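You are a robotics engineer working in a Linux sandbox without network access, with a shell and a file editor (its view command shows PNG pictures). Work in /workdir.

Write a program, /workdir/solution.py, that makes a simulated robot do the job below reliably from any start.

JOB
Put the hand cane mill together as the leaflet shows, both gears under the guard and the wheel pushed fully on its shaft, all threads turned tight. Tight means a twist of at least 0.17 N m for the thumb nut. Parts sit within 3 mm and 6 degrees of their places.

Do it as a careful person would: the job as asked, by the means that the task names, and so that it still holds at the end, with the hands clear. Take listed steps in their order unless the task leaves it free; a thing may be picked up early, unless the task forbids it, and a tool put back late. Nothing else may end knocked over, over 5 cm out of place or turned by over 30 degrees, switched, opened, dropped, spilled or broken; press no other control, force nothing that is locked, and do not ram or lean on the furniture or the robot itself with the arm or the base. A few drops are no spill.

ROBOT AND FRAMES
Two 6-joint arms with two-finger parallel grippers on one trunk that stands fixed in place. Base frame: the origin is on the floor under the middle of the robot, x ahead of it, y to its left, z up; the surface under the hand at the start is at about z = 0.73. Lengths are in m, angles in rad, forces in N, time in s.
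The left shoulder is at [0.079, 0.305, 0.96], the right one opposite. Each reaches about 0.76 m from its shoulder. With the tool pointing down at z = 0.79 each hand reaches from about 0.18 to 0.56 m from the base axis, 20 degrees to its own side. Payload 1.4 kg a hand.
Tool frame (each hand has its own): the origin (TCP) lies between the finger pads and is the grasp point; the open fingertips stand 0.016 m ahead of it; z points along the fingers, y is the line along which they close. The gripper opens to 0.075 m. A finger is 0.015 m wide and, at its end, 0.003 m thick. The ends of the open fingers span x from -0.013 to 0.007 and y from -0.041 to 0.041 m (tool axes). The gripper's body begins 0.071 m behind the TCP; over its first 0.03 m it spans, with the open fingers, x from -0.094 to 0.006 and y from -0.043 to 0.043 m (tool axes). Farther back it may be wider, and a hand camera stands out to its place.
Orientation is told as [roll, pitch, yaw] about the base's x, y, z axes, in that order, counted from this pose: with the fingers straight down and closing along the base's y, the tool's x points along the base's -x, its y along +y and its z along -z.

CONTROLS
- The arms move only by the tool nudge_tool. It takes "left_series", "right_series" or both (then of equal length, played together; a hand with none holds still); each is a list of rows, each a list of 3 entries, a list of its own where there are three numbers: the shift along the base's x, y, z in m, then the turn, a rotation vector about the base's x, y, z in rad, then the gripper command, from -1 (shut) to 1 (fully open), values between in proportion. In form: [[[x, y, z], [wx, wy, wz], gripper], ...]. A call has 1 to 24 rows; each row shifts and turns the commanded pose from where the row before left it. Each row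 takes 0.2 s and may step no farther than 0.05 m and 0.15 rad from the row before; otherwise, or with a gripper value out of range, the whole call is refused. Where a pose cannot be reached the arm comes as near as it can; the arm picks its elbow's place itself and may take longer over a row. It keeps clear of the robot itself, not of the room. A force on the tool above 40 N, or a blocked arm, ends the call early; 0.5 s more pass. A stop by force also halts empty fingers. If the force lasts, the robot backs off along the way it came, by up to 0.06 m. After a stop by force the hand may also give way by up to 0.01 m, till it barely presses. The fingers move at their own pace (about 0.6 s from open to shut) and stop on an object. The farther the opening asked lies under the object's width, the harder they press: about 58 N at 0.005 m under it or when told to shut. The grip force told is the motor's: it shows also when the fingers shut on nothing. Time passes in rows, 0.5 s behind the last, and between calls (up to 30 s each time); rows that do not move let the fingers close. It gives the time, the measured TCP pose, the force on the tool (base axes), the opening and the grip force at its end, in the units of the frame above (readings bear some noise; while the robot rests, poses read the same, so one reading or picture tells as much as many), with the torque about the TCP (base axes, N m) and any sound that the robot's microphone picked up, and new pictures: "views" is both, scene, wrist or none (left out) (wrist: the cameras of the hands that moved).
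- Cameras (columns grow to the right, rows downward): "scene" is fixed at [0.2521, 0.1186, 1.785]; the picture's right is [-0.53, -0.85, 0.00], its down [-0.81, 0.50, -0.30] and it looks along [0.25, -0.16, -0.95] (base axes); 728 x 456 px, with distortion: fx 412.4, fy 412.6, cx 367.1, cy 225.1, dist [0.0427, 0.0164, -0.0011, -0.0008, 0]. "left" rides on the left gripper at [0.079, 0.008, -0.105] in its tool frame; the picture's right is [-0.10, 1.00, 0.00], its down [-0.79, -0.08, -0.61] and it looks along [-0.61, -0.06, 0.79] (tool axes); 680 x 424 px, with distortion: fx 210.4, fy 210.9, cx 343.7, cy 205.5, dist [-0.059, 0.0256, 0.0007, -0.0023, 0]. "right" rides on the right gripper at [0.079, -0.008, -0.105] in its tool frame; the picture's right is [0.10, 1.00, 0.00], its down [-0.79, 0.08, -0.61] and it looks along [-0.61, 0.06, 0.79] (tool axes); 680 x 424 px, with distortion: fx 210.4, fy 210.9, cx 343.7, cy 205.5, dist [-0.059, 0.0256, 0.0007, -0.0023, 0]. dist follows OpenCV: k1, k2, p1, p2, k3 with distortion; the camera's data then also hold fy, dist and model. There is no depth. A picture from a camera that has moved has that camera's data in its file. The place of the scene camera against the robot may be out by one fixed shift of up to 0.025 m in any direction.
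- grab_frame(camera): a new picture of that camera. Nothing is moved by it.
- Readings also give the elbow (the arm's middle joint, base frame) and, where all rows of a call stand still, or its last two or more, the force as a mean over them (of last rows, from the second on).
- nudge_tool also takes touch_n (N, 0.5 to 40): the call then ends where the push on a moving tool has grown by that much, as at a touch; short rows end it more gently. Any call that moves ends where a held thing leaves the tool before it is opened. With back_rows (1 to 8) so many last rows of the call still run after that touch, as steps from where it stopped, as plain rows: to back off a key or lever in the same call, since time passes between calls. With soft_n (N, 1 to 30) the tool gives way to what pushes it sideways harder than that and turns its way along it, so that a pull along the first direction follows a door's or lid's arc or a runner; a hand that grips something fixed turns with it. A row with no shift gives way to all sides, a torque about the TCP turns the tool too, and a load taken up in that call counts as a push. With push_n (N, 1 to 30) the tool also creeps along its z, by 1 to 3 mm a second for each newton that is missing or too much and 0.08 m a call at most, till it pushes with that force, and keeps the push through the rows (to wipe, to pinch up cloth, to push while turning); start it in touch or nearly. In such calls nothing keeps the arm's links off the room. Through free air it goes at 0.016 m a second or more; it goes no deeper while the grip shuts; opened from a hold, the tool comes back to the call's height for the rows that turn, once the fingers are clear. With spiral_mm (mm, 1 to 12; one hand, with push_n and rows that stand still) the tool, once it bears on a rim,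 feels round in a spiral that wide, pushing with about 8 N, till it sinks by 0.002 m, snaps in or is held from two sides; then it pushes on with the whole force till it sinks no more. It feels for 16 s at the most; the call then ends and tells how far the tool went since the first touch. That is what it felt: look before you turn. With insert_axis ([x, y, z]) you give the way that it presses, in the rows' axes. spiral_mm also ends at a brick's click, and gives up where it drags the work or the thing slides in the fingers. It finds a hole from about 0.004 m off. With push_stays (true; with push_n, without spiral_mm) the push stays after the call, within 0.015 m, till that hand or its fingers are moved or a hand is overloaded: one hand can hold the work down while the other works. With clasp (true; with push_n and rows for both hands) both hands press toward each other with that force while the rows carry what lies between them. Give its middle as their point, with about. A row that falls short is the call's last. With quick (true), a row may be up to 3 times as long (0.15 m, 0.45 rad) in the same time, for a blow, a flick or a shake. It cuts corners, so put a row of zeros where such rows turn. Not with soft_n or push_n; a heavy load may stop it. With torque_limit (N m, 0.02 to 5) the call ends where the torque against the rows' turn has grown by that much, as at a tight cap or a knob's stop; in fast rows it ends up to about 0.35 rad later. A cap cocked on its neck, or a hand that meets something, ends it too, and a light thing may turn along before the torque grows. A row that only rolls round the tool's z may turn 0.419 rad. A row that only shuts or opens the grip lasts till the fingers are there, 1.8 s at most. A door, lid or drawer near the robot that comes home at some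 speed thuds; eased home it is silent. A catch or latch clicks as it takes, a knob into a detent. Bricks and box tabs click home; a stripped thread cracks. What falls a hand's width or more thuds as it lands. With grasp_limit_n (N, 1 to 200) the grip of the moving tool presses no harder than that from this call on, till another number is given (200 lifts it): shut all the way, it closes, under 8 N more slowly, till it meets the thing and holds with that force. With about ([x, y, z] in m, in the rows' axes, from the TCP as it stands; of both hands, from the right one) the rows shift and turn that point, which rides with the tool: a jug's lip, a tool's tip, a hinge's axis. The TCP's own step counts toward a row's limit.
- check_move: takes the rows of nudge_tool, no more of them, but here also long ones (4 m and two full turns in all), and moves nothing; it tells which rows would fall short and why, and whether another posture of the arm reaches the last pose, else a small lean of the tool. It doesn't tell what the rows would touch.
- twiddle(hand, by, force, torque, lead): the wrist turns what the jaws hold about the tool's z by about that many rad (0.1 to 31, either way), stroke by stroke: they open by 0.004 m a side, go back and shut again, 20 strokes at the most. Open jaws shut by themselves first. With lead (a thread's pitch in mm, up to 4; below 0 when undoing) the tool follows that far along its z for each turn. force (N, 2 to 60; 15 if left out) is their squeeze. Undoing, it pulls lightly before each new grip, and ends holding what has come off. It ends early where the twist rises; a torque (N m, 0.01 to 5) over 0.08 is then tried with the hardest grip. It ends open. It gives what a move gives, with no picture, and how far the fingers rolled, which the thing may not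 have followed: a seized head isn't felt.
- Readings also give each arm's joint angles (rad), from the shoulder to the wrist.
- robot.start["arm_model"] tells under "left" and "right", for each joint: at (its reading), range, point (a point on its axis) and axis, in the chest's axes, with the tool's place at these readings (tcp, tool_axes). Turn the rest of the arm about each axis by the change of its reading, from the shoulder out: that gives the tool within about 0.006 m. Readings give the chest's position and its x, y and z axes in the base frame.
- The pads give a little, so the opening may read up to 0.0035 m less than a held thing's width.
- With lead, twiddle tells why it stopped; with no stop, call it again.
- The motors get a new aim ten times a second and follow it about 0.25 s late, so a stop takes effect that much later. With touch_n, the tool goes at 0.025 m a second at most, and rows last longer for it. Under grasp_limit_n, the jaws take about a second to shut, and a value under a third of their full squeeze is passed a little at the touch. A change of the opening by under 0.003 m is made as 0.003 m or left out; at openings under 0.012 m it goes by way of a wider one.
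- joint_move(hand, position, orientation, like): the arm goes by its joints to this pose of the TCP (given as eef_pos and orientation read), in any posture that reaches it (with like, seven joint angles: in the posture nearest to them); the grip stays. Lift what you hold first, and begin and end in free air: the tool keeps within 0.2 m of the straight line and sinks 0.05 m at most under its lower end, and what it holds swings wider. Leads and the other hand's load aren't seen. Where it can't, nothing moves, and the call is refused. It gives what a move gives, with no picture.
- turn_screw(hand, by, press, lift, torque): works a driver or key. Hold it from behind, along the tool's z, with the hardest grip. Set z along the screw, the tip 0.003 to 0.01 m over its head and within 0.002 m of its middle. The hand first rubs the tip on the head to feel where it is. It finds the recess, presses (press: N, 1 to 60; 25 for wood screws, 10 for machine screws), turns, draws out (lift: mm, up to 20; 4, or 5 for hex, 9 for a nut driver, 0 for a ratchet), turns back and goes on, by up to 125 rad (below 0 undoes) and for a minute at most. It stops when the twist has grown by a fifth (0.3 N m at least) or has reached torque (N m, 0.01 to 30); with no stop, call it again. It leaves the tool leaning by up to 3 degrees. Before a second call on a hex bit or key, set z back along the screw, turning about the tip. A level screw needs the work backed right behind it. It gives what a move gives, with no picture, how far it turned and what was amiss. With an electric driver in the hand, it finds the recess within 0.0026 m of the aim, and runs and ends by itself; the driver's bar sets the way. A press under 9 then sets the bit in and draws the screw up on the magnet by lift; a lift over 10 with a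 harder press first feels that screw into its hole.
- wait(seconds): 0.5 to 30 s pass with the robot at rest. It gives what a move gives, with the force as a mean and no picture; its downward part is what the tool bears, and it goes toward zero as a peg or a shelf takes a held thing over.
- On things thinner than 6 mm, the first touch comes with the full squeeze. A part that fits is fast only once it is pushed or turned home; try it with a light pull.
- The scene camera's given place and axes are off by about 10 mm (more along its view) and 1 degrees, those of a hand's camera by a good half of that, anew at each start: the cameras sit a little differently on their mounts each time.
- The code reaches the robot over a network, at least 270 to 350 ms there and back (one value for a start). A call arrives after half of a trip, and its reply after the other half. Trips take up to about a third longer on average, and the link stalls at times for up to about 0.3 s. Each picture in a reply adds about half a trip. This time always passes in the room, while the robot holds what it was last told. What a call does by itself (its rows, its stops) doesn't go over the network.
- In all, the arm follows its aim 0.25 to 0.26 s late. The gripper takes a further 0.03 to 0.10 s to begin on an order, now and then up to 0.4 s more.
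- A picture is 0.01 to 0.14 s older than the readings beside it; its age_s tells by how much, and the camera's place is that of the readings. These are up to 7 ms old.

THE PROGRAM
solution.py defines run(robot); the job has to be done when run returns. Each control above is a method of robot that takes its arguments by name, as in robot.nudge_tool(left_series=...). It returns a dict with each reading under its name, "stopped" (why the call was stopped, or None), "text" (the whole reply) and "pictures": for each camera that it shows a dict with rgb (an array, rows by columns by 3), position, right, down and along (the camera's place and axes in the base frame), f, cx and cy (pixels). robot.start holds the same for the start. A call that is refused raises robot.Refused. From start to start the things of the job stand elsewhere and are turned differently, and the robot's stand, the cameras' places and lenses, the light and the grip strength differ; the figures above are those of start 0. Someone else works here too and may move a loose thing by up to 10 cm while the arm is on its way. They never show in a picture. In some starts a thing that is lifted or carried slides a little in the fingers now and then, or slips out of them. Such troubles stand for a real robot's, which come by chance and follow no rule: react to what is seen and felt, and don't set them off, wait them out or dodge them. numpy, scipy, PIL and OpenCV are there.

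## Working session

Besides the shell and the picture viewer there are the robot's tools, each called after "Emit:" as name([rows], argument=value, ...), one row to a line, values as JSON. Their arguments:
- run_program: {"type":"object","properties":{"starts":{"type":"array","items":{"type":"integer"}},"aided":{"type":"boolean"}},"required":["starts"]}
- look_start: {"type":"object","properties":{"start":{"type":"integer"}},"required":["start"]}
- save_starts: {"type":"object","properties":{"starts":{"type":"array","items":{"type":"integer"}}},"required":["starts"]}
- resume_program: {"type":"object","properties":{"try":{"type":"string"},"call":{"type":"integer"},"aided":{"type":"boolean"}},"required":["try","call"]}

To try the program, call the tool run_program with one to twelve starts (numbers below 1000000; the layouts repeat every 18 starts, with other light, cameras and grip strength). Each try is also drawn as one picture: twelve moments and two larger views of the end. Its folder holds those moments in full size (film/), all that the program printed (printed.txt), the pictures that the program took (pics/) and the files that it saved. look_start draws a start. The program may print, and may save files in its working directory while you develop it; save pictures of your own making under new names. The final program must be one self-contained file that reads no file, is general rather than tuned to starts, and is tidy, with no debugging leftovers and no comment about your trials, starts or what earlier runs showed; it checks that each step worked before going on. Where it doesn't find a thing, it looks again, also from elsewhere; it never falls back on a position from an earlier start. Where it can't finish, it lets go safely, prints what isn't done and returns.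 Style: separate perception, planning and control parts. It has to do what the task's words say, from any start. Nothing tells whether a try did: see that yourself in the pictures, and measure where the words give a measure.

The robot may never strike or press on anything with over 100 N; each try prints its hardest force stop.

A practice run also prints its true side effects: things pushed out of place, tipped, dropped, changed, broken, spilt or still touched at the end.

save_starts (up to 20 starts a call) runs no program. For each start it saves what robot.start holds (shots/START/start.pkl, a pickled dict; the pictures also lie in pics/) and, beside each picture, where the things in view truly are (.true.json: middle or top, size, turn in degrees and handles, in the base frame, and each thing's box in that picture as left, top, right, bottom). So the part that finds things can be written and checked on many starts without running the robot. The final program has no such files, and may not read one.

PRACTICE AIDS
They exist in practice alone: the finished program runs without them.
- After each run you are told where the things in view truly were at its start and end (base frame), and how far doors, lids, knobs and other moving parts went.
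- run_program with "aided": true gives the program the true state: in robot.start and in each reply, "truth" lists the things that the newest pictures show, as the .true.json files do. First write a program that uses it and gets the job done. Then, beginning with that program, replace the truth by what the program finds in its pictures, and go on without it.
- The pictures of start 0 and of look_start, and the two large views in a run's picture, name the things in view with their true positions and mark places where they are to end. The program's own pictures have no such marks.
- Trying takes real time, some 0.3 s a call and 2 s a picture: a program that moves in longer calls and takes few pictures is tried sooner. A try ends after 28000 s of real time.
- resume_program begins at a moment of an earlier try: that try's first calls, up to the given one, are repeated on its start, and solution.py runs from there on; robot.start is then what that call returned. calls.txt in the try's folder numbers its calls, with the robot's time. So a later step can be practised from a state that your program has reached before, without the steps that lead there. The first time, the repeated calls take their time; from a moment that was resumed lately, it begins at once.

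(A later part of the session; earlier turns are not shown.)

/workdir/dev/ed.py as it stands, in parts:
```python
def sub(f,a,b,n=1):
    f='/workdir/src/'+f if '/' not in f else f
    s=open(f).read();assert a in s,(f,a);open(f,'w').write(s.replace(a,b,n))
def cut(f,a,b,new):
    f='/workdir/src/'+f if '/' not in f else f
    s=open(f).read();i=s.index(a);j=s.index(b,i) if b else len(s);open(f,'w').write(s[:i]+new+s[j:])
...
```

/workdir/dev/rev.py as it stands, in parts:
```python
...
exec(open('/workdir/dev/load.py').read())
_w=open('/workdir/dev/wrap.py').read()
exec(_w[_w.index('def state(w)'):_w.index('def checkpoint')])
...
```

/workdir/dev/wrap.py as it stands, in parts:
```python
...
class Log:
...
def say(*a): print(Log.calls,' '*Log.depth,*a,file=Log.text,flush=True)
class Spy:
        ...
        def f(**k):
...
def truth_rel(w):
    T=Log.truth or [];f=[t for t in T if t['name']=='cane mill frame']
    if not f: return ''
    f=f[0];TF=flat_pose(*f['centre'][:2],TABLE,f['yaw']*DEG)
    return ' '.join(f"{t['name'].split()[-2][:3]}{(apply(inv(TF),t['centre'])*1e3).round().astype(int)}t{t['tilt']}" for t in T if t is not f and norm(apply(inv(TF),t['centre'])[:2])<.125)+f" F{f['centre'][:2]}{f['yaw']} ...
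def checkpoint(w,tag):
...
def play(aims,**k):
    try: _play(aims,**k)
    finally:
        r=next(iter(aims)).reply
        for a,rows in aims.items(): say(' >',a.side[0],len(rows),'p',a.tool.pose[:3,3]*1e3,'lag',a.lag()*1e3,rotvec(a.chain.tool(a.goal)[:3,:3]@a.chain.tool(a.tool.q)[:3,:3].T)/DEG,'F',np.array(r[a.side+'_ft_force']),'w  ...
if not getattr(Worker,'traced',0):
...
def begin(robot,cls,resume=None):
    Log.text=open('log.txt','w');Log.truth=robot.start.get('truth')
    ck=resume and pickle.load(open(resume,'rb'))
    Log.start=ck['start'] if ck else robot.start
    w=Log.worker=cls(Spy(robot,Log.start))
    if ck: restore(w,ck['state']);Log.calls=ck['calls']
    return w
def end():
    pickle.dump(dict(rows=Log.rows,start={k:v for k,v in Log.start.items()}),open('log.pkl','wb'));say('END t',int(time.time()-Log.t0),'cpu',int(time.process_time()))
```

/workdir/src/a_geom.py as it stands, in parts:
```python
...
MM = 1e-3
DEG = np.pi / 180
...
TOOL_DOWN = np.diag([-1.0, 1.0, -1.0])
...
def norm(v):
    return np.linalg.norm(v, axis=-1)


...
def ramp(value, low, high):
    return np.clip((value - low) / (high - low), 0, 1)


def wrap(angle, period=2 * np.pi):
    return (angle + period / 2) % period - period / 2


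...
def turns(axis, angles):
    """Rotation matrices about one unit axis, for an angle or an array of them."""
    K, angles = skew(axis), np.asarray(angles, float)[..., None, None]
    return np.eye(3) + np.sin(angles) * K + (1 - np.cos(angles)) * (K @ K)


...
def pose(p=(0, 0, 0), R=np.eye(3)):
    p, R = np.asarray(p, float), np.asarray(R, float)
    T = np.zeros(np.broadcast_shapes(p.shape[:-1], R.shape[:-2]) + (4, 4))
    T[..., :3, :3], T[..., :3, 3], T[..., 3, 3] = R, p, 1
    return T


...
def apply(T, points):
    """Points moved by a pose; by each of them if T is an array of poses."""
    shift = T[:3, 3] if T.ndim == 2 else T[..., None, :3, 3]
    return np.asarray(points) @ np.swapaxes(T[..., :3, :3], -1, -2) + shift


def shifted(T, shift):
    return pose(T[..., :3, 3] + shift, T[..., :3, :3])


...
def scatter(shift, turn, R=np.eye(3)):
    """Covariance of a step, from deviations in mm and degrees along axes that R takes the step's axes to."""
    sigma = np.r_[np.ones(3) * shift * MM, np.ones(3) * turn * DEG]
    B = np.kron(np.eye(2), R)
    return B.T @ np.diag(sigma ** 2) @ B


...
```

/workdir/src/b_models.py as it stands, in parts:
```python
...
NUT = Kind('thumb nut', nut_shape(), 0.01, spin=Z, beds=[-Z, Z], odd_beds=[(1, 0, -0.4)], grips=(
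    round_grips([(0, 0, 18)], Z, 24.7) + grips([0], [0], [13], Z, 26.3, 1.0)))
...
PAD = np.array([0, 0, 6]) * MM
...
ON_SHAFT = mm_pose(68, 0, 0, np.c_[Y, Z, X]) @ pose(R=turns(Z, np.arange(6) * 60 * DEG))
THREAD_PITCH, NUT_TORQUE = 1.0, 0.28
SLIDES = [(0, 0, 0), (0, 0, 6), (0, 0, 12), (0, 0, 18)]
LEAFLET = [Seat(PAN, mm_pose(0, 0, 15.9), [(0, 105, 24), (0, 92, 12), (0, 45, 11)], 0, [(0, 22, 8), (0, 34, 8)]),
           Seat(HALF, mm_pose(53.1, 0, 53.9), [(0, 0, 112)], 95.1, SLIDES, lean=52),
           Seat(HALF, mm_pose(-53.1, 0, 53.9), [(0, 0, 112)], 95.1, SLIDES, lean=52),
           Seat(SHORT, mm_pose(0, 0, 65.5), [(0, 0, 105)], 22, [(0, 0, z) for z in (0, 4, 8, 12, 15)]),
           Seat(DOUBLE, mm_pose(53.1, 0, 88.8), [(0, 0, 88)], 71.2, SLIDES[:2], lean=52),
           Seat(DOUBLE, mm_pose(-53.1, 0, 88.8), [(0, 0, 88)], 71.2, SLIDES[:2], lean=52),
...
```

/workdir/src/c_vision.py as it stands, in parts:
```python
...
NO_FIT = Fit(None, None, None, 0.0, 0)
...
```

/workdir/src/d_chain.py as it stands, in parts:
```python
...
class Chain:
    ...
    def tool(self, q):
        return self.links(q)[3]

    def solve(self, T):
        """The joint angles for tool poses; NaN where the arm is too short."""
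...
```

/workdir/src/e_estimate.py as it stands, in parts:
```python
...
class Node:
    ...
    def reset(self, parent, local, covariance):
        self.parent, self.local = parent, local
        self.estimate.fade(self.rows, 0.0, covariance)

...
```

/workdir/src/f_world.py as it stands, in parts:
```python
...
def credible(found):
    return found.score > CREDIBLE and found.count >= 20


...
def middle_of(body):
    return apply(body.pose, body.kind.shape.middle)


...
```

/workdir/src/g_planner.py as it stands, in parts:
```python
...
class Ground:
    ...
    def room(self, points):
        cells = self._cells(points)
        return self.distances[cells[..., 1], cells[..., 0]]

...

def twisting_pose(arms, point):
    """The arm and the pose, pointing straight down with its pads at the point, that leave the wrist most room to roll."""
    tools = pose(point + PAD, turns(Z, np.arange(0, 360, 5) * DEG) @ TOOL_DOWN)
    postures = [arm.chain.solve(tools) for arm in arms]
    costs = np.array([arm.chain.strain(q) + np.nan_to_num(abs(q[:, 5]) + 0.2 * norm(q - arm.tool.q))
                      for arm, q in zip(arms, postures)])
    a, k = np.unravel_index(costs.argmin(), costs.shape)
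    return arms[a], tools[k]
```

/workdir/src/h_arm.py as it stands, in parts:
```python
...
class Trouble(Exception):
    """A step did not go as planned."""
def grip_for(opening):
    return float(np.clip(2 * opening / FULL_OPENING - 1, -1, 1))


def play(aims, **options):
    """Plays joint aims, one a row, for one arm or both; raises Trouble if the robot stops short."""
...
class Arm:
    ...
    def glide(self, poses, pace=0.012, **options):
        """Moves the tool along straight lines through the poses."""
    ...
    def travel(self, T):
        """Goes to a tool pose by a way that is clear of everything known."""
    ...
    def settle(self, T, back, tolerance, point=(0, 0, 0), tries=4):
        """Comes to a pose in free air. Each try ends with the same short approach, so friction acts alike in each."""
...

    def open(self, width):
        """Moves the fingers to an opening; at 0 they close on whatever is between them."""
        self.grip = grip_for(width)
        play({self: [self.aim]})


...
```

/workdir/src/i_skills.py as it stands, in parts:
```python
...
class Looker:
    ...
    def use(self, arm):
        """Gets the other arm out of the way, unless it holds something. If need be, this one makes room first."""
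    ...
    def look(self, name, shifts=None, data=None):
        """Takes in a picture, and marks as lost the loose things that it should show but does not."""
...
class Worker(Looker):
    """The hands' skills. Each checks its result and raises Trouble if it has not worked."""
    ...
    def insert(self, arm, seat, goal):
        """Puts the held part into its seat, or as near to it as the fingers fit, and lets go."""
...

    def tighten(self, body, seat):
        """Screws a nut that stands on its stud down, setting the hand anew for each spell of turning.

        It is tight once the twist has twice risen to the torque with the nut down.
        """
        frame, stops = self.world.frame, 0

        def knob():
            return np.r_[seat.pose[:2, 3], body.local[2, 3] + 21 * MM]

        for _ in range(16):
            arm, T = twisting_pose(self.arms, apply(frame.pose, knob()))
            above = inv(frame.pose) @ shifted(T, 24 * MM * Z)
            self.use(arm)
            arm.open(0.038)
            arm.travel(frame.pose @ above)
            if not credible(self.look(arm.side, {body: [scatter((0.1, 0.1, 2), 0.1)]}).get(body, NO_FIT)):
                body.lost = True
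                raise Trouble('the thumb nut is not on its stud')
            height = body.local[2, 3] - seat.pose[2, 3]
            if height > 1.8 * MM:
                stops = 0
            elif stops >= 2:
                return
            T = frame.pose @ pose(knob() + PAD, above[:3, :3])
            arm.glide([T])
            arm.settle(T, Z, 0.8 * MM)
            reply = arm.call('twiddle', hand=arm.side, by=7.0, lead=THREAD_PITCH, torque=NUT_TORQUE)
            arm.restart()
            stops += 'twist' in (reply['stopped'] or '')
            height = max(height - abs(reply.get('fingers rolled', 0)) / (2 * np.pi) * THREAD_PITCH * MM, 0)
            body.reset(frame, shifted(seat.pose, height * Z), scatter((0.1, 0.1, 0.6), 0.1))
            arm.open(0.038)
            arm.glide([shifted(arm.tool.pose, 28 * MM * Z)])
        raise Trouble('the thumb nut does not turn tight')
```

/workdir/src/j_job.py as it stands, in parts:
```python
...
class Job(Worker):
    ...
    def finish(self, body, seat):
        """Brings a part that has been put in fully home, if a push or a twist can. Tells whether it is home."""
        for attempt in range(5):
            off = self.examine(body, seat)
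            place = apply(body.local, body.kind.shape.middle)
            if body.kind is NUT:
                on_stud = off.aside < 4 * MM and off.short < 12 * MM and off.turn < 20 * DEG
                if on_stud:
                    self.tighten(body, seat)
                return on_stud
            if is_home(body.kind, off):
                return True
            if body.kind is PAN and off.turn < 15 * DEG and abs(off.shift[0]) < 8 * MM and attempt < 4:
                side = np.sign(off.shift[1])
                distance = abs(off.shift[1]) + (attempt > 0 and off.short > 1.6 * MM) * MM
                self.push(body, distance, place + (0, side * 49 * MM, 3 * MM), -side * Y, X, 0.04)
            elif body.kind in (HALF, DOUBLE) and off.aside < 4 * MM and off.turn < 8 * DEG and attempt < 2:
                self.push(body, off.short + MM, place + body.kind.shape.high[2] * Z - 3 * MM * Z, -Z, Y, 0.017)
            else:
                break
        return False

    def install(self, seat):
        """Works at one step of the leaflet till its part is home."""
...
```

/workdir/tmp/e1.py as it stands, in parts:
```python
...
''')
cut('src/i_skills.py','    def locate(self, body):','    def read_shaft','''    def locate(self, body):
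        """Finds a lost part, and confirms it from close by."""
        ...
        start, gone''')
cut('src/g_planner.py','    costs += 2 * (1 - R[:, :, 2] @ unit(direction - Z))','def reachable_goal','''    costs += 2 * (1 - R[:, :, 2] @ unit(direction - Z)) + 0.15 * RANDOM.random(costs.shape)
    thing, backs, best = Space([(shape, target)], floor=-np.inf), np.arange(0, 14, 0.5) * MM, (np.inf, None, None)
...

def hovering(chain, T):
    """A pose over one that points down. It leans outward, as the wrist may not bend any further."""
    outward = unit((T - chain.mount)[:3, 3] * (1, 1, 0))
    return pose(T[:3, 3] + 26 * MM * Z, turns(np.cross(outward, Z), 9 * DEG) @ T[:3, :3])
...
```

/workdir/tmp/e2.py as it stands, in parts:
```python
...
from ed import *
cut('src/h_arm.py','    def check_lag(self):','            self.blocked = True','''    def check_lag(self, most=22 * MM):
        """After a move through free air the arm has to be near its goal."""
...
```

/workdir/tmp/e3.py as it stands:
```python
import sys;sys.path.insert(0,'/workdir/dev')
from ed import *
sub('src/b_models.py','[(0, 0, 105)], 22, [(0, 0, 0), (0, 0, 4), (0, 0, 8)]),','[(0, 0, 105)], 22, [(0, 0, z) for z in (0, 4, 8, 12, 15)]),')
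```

```bash
cd /workdir && cat > tmp/e4.py <<'E'
import sys;sys.path.insert(0,'/workdir/dev')
from ed import *
cut('src/g_planner.py','def twisting_pose(arms, point):','def hovering','''def twisting_pose(arms, point):
    """The arm and its attitude, pointing straight down with its pads at the point, that leave the wrist most room to roll."""
    tools = pose(point + PAD, turns(Z, np.arange(0, 360, 5) * DEG) @ TOOL_DOWN)
    postures = [arm.chain.solve(tools) for arm in arms]
    costs = np.array([4 * ramp(arm.chain.room(q).min(1), 25 * DEG, 0) ** 2 + 3 * abs(q[:, 5]) + 0.2 * norm(q - arm.tool.q)
                      for arm, q in zip(arms, postures)])
    a, k = np.unravel_index(np.nanargmin(costs), costs.shape)
    return arms[a], tools[k, :3, :3]


''')
cut('src/i_skills.py','    def tighten(self, body, seat):',None,'''    def tighten(self, body, seat):
        """Screws a nut that stands on its stud down, stroke by stroke. Tells whether the thread has taken it.

        In a stroke the fingers hold it so lightly that they slip before the thread is harmed.
        """
        frame = self.world.frame
        arm, R = twisting_pose(self.arms, apply(frame.pose @ body.local, KNOB))

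        def height():
            return (body.local - seat.pose)[2, 3]

        def rolled(angles):
            sunk = (1.75 - np.array(angles))[:, None] / (2 * np.pi) * THREAD_PITCH * Z
            return pose(apply(frame.pose @ seat.pose, KNOB + height() * Z) + PAD - sunk, turns(Z, np.array(angles)) @ R)

        self.use(arm)
        arm.open(0.04)
        arm.travel(hovering(arm.chain, rolled([1.75])[0]))
        stroke, tight = np.linspace(1.75, -1.25, 7), False
        for _ in range(22):
            if not credible(self.look(arm.side, {body: [scatter((0.1, 0.1, 2), 0.1)]}).get(body, NO_FIT)):
                body.lost = True
                break
            arm.glide(rolled(stroke[:1]))
            arm.settle(rolled(stroke[:1])[0], Z, 1.2 * MM, tries=2)
            try:
                arm.open(0, squeeze=14)
                arm.glide(rolled(stroke), pace=0.02)
                tight = height() < 2.4 * MM and self._try_twist(arm, rolled(stroke[-1] - 0.1 * np.arange(1, 7)))
            finally:
                arm.open(0.04)
            if tight:
                break
            arm.glide(rolled(stroke[::-1]), pace=0.02)
            body.reset(frame, shifted(seat.pose, max(height() - THREAD_PITCH / 2, 0) * Z), scatter((0.1, 0.1, 0.8), 0.1))
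        arm.glide([hovering(arm.chain, arm.tool.pose)])
        if not tight and (body.lost or height() < 3.5 * MM):
            raise Trouble('the thumb nut has not turned tight')
        return tight

    @staticmethod
    def _try_twist(arm, steps):
        """Turns on in small steps with the full grip. Tells whether the twist has twice been felt to reach the torque."""
        arm.open(0)
        felt = 0
        for T in steps:
            arm.glide([T], pace=0.01)
            felt += arm.reply[arm.side + '_torque'][2] > NUT_TORQUE
            if felt == 2:
                return True
        return False
''')
sub('src/b_models.py','THREAD_PITCH, NUT_TORQUE = 1.0, 0.28','KNOB, THREAD_PITCH, NUT_TORQUE = 21 * MM * Z, 1 * MM, 0.27')
sub('src/h_arm.py','''    def open(self, width):
        """Moves the fingers to an opening; at 0 they close on whatever is between them."""
        self.grip = grip_for(width)
        play({self: [self.aim]})''','''    def open(self, width, squeeze=200):
        """Moves the fingers to an opening; at 0 they close on whatever is between them, with squeeze newtons at most."""
        self.grip = grip_for(width)
        play({self: [self.aim]}, grasp_limit_n=squeeze)''')
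sub('src/j_job.py','''                on_stud = off.aside < 4 * MM and off.short < 12 * MM and off.turn < 20 * DEG
                if on_stud:
                    self.tighten(body, seat)
                return on_stud
''','''                return off.aside < 4 * MM and off.short < 12 * MM and off.turn < 20 * DEG and self.tighten(body, seat)
''')
sub('dev/wrap.py',"'w %.1f'%(a.tool.opening*1e3))","'w %.1f'%(a.tool.opening*1e3),'tz %.2f'%r[a.side+'_torque'][2])")
sub('dev/wrap.py',"""t{t['tilt']}" for t in T""","""t{t['tilt']}{'y%d'%(t['yaw']-f['yaw']) if 'nut' in t['name'] else ''}" for t in T""")
E
python tmp/e4.py; cat > dev/nut.py <<'E'
RESUME='/workdir/runs/023_start17/ck_10.pkl'
def nut_truth(w,body):
    t=min([t for t in Log.truth if t['name']=='thumb nut'],key=lambda t:norm(t['centre']-middle_of(body)));return t['centre'],t['yaw'],t['tilt']
_try=Worker._try_twist
def tt(arm,steps):
    w=Log.worker;body=min([b for b in w.world.parts if b.kind is NUT],key=lambda b:norm(middle_of(b)-arm.tool.pose[:3,3]))
    w.robot.grab_frame(camera=arm.side);say('NUT before try',nut_truth(w,body),'h',(body.local[2,3]-.145)*1e3)
    ok=_try(arm,steps);w.robot.grab_frame(camera=arm.side);say('NUT after try',ok,nut_truth(w,body))
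    if ok and any(b.seat is LEAFLET[10] for b in w.world.parts):
        T=arm.tool.pose;arm.open(.04);arm.glide([pose(T[:3,3],turns(Z,a)@T[:3,:3]) for a in (.5,1,1.5)],pace=.02);T=steps[0];arm.settle(pose(T[:3,3],turns(Z,1.5)@T[:3,:3]),Z,.001);arm.open(0)
        for a in np.arange(1.4,0,-.12):
            arm.glide([pose(T[:3,3],turns(Z,a)@T[:3,:3])],pace=.01);w.robot.grab_frame(camera=arm.side);say('NUT over',nut_truth(w,body),arm.reply[arm.side+'_torque'],arm.reply[arm.side+'_grasp_force'])
    return ok
Worker._try_twist=staticmethod(tt)
def run(robot):
    w=begin(robot,Job,RESUME)
    try: w.install(LEAFLET[10]);w.install(LEAFLET[11])
    except Exception as e: say(traceback.format_exc())
    finally: end()
E
python dev/build.py dev/wrap.py dev/nut.py
```

```text
3055 lines
```

Emit:
resume_program(try="023_start17", call=748, aided=true)

```text
start 17: the program ran to its end; ended at 2323 s after 480 calls; force stops 0; side effects: none; picture: runs/027_start17/film.png
truly, at the start (base frame, m): cane mill frame middle [0.513, 0.048, 0.809], turned 179.0 degrees; juice pan middle [0.685, 0.407, 0.746], turned -88.0 degrees; half bearing middle [0.499, 0.234, 0.748], turned -88.0 degrees; double bearing middle [0.496, 0.299, 0.759], turned -88.0 degrees; half bearing middle [0.494, 0.364, 0.748], turned -88.0 degrees; half bearing middle [0.48, -0.18, 0.748], turned -90.0 degrees; double bearing middle [0.479, -0.245, 0.759], turned -90.0 degrees; half bearing middle [0.479, -0.31, 0.748], turned -90.0 degrees; short roller middle [0.572, 0.383, 0.767], turned -178.0 degrees; long roller middle [0.558, -0.273, 0.767], turned 180.0 degrees; gear guard middle [0.706, 0.272, 0.808], turned -88.0 degrees; mill top plate middle [0.671, -0.366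, 0.747], turned 0.0 degrees; hand wheel middle [0.677, -0.223, 0.765], turned 60.0 degrees; feed chute middle [0.661, 0.164, 0.743], turned -11.0 degrees; thumb nut middle [0.491, 0.429, 0.749], turned -88.0 degrees; thumb nut middle [0.478, -0.375, 0.749], turned -90.0 degrees
truly, at the end (base frame, m): cane mill frame middle [0.345, 0.092, 0.809], turned -40.0 degrees; juice pan middle [0.344, 0.093, 0.756], turned 139.0 degrees; double bearing middle [0.305, 0.127, 0.819], turned -40.0 degrees; half bearing middle [0.305, 0.126, 0.854], turned -40.0 degrees; short roller middle [0.341, 0.096, 0.796], turned -130.0 degrees; long roller middle [0.352, 0.088, 0.842], turned -130.0 degrees; gear guard middle [0.706, 0.272, 0.808], turned -88.0 degrees; mill top plate middle [0.346, 0.092, 0.878], turned 139.0 degrees; hand wheel middle [0.677, -0.223, 0.765], turned 60.0 degrees; feed chute middle [0.661, 0.164, 0.743], turned -11.0 degrees; thumb nut middle [0.289, 0.108, 0.888], turned 160.0 degrees; thumb nut middle [0.401, 0.076, 0.888], turned 175.0 degrees; second mill tray middle [0.592, -0.281, 0.749], turned -90.0 degrees; first mill tray middle [0.608, 0.339, 0.749], turned -88.0 degrees
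Trying again: a move ended early (stopped in row 20 (left hand): the held thing left the tool; the commanded pose is now the measured one).
Trying again: a move ended early (stopped in row 24 (left hand): the held thing left the tool; the commanded pose is now the measured one).
```

```bash
cd /workdir; grep -E "NUT|!!|TROUBLE|ended early" runs/027_start17/log.txt | head -60; cat dev/nut.py
```

```text
904     NUT before try ([0.401, 0.076, 0.89], 117.0, 0) h 2.0105972981982467
912     NUT after try False ([0.401, 0.076, 0.89], 83.0, 0)
921     NUT before try ([0.401, 0.076, 0.889], -87.0, 0) h 1.3780696733437237
929     NUT after try False ([0.401, 0.076, 0.889], -122.0, 0)
938     NUT before try ([0.401, 0.076, 0.889], 66.0, 0) h 0.7733654365395248
946     NUT after try False ([0.401, 0.076, 0.889], 31.0, 0)
955     NUT before try ([0.401, 0.076, 0.888], -140.0, 0) h 0.2688526835145644
963     NUT after try False ([0.401, 0.076, 0.888], -173.0, 0)
970     !! nudge_tool stopped in row 20 (left hand): the held thing left the tool; the commanded pose is now the measured one [] 
971     TROUBLE tighten a move ended early (stopped in row 20 (left hand): the held thing left the tool; the commanded pose is now the measured one)
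971    TROUBLE finish a move ended early (stopped in row 20 (left hand): the held thing left the tool; the commanded pose is now the measured one)
983     NUT before try ([0.401, 0.076, 0.888], 180.0, 0) h -0.23902499097230856
987     NUT after try True ([0.401, 0.076, 0.888], 175.0, 0)
1114     NUT before try ([0.289, 0.108, 0.889], -52.0, 0) h 2.1284348523268326
1122     NUT after try False ([0.289, 0.108, 0.889], -88.0, 0)
1133     NUT before try ([0.289, 0.108, 0.889], 100.0, 0) h 1.625723615527902
1141     NUT after try False ([0.289, 0.108, 0.889], 66.0, 0)
1152     NUT before try ([0.289, 0.108, 0.888], -105.0, 0) h 1.0467157600802524
1160     NUT after try False ([0.289, 0.108, 0.888], -139.0, 0)
1167     !! nudge_tool stopped in row 24 (left hand): the held thing left the tool; the commanded pose is now the measured one [] 
1168     TROUBLE tighten a move ended early (stopped in row 24 (left hand): the held thing left the tool; the commanded pose is now the measured one)
1168    TROUBLE finish a move ended early (stopped in row 24 (left hand): the held thing left the tool; the commanded pose is now the measured one)
1178     !! nudge_tool stopped in row 24 (left hand): the held thing left the tool; the commanded pose is now the measured one [] 
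1179     TROUBLE tighten a move ended early (stopped in row 24 (left hand): the held thing left the tool; the commanded pose is now the measured one)
1179    TROUBLE finish a move ended early (stopped in row 24 (left hand): the held thing left the tool; the commanded pose is now the measured one)
1191     NUT before try ([0.289, 0.108, 0.888], -160.0, 0) h 0.3826595934620647
1196     NUT after try True ([0.289, 0.108, 0.888], -169.0, 0)
1204     NUT over ([0.289, 0.108, 0.888], -171.0, 0) [0.13, -0.02, 0.35] 51.0
1206     NUT over ([0.289, 0.108, 0.888], -173.0, 0) [0.12, 0.09, 0.39] 50.8
1208     NUT over ([0.289, 0.108, 0.888], -178.0, 0) [0.1, -0.14, 0.41] 50.7
1210     NUT over ([0.289, 0.108, 0.888], 176.0, 0) [-0.28, 0.08, 0.51] 51.3
1212     NUT over ([0.289, 0.108, 0.888], 172.0, 0) [-0.02, 0.17, 0.64] 51.4
1214     NUT over ([0.289, 0.108, 0.888], 167.0, 0) [-0.29, -0.04, 0.7] 50.4
1216     NUT over ([0.289, 0.108, 0.888], 163.0, 0) [-0.15, -0.02, 0.67] 50.7
1218     NUT over ([0.289, 0.108, 0.888], 163.0, 0) [-0.24, 0.19, 0.55] 50.7
1220     NUT over ([0.289, 0.108, 0.888], 162.0, 0) [-0.1, -0.05, 0.43] 51.0
1222     NUT over ([0.289, 0.108, 0.888], 162.0, 0) [-0.27, 0.27, 0.37] 51.1
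1224     NUT over ([0.289, 0.108, 0.888], 161.0, 0) [-0.15, 0.47, 0.6] 51.3
1226     NUT over ([0.289, 0.108, 0.888], 161.0, 0) [-0.12, -0.01, 0.53] 51.4
RESUME='/workdir/runs/023_start17/ck_10.pkl'
def nut_truth(w,body):
    t=min([t for t in Log.truth if t['name']=='thumb nut'],key=lambda t:norm(t['centre']-middle_of(body)));return t['centre'],t['yaw'],t['tilt']
_try=Worker._try_twist
def tt(arm,steps):
    w=Log.worker;body=min([b for b in w.world.parts if b.kind is NUT],key=lambda b:norm(middle_of(b)-arm.tool.pose[:3,3]))
    w.robot.grab_frame(camera=arm.side);say('NUT before try',nut_truth(w,body),'h',(body.local[2,3]-.145)*1e3)
    ok=_try(arm,steps);w.robot.grab_frame(camera=arm.side);say('NUT after try',ok,nut_truth(w,body))
    if ok and any(b.seat is LEAFLET[10] for b in w.world.parts):
        T=arm.tool.pose;arm.open(.04);arm.glide([pose(T[:3,3],turns(Z,a)@T[:3,:3]) for a in (.5,1,1.5)],pace=.02);T=steps[0];arm.settle(pose(T[:3,3],turns(Z,1.5)@T[:3,:3]),Z,.001);arm.open(0)
        for a in np.arange(1.4,0,-.12):
            arm.glide([pose(T[:3,3],turns(Z,a)@T[:3,:3])],pace=.01);w.robot.grab_frame(camera=arm.side);say('NUT over',nut_truth(w,body),arm.reply[arm.side+'_torque'],arm.reply[arm.side+'_grasp_force'])
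    return ok
Worker._try_twist=staticmethod(tt)
def run(robot):
    w=begin(robot,Job,RESUME)
    try: w.install(LEAFLET[10]);w.install(LEAFLET[11])
    except Exception as e: say(traceback.format_exc())
    finally: end()
```

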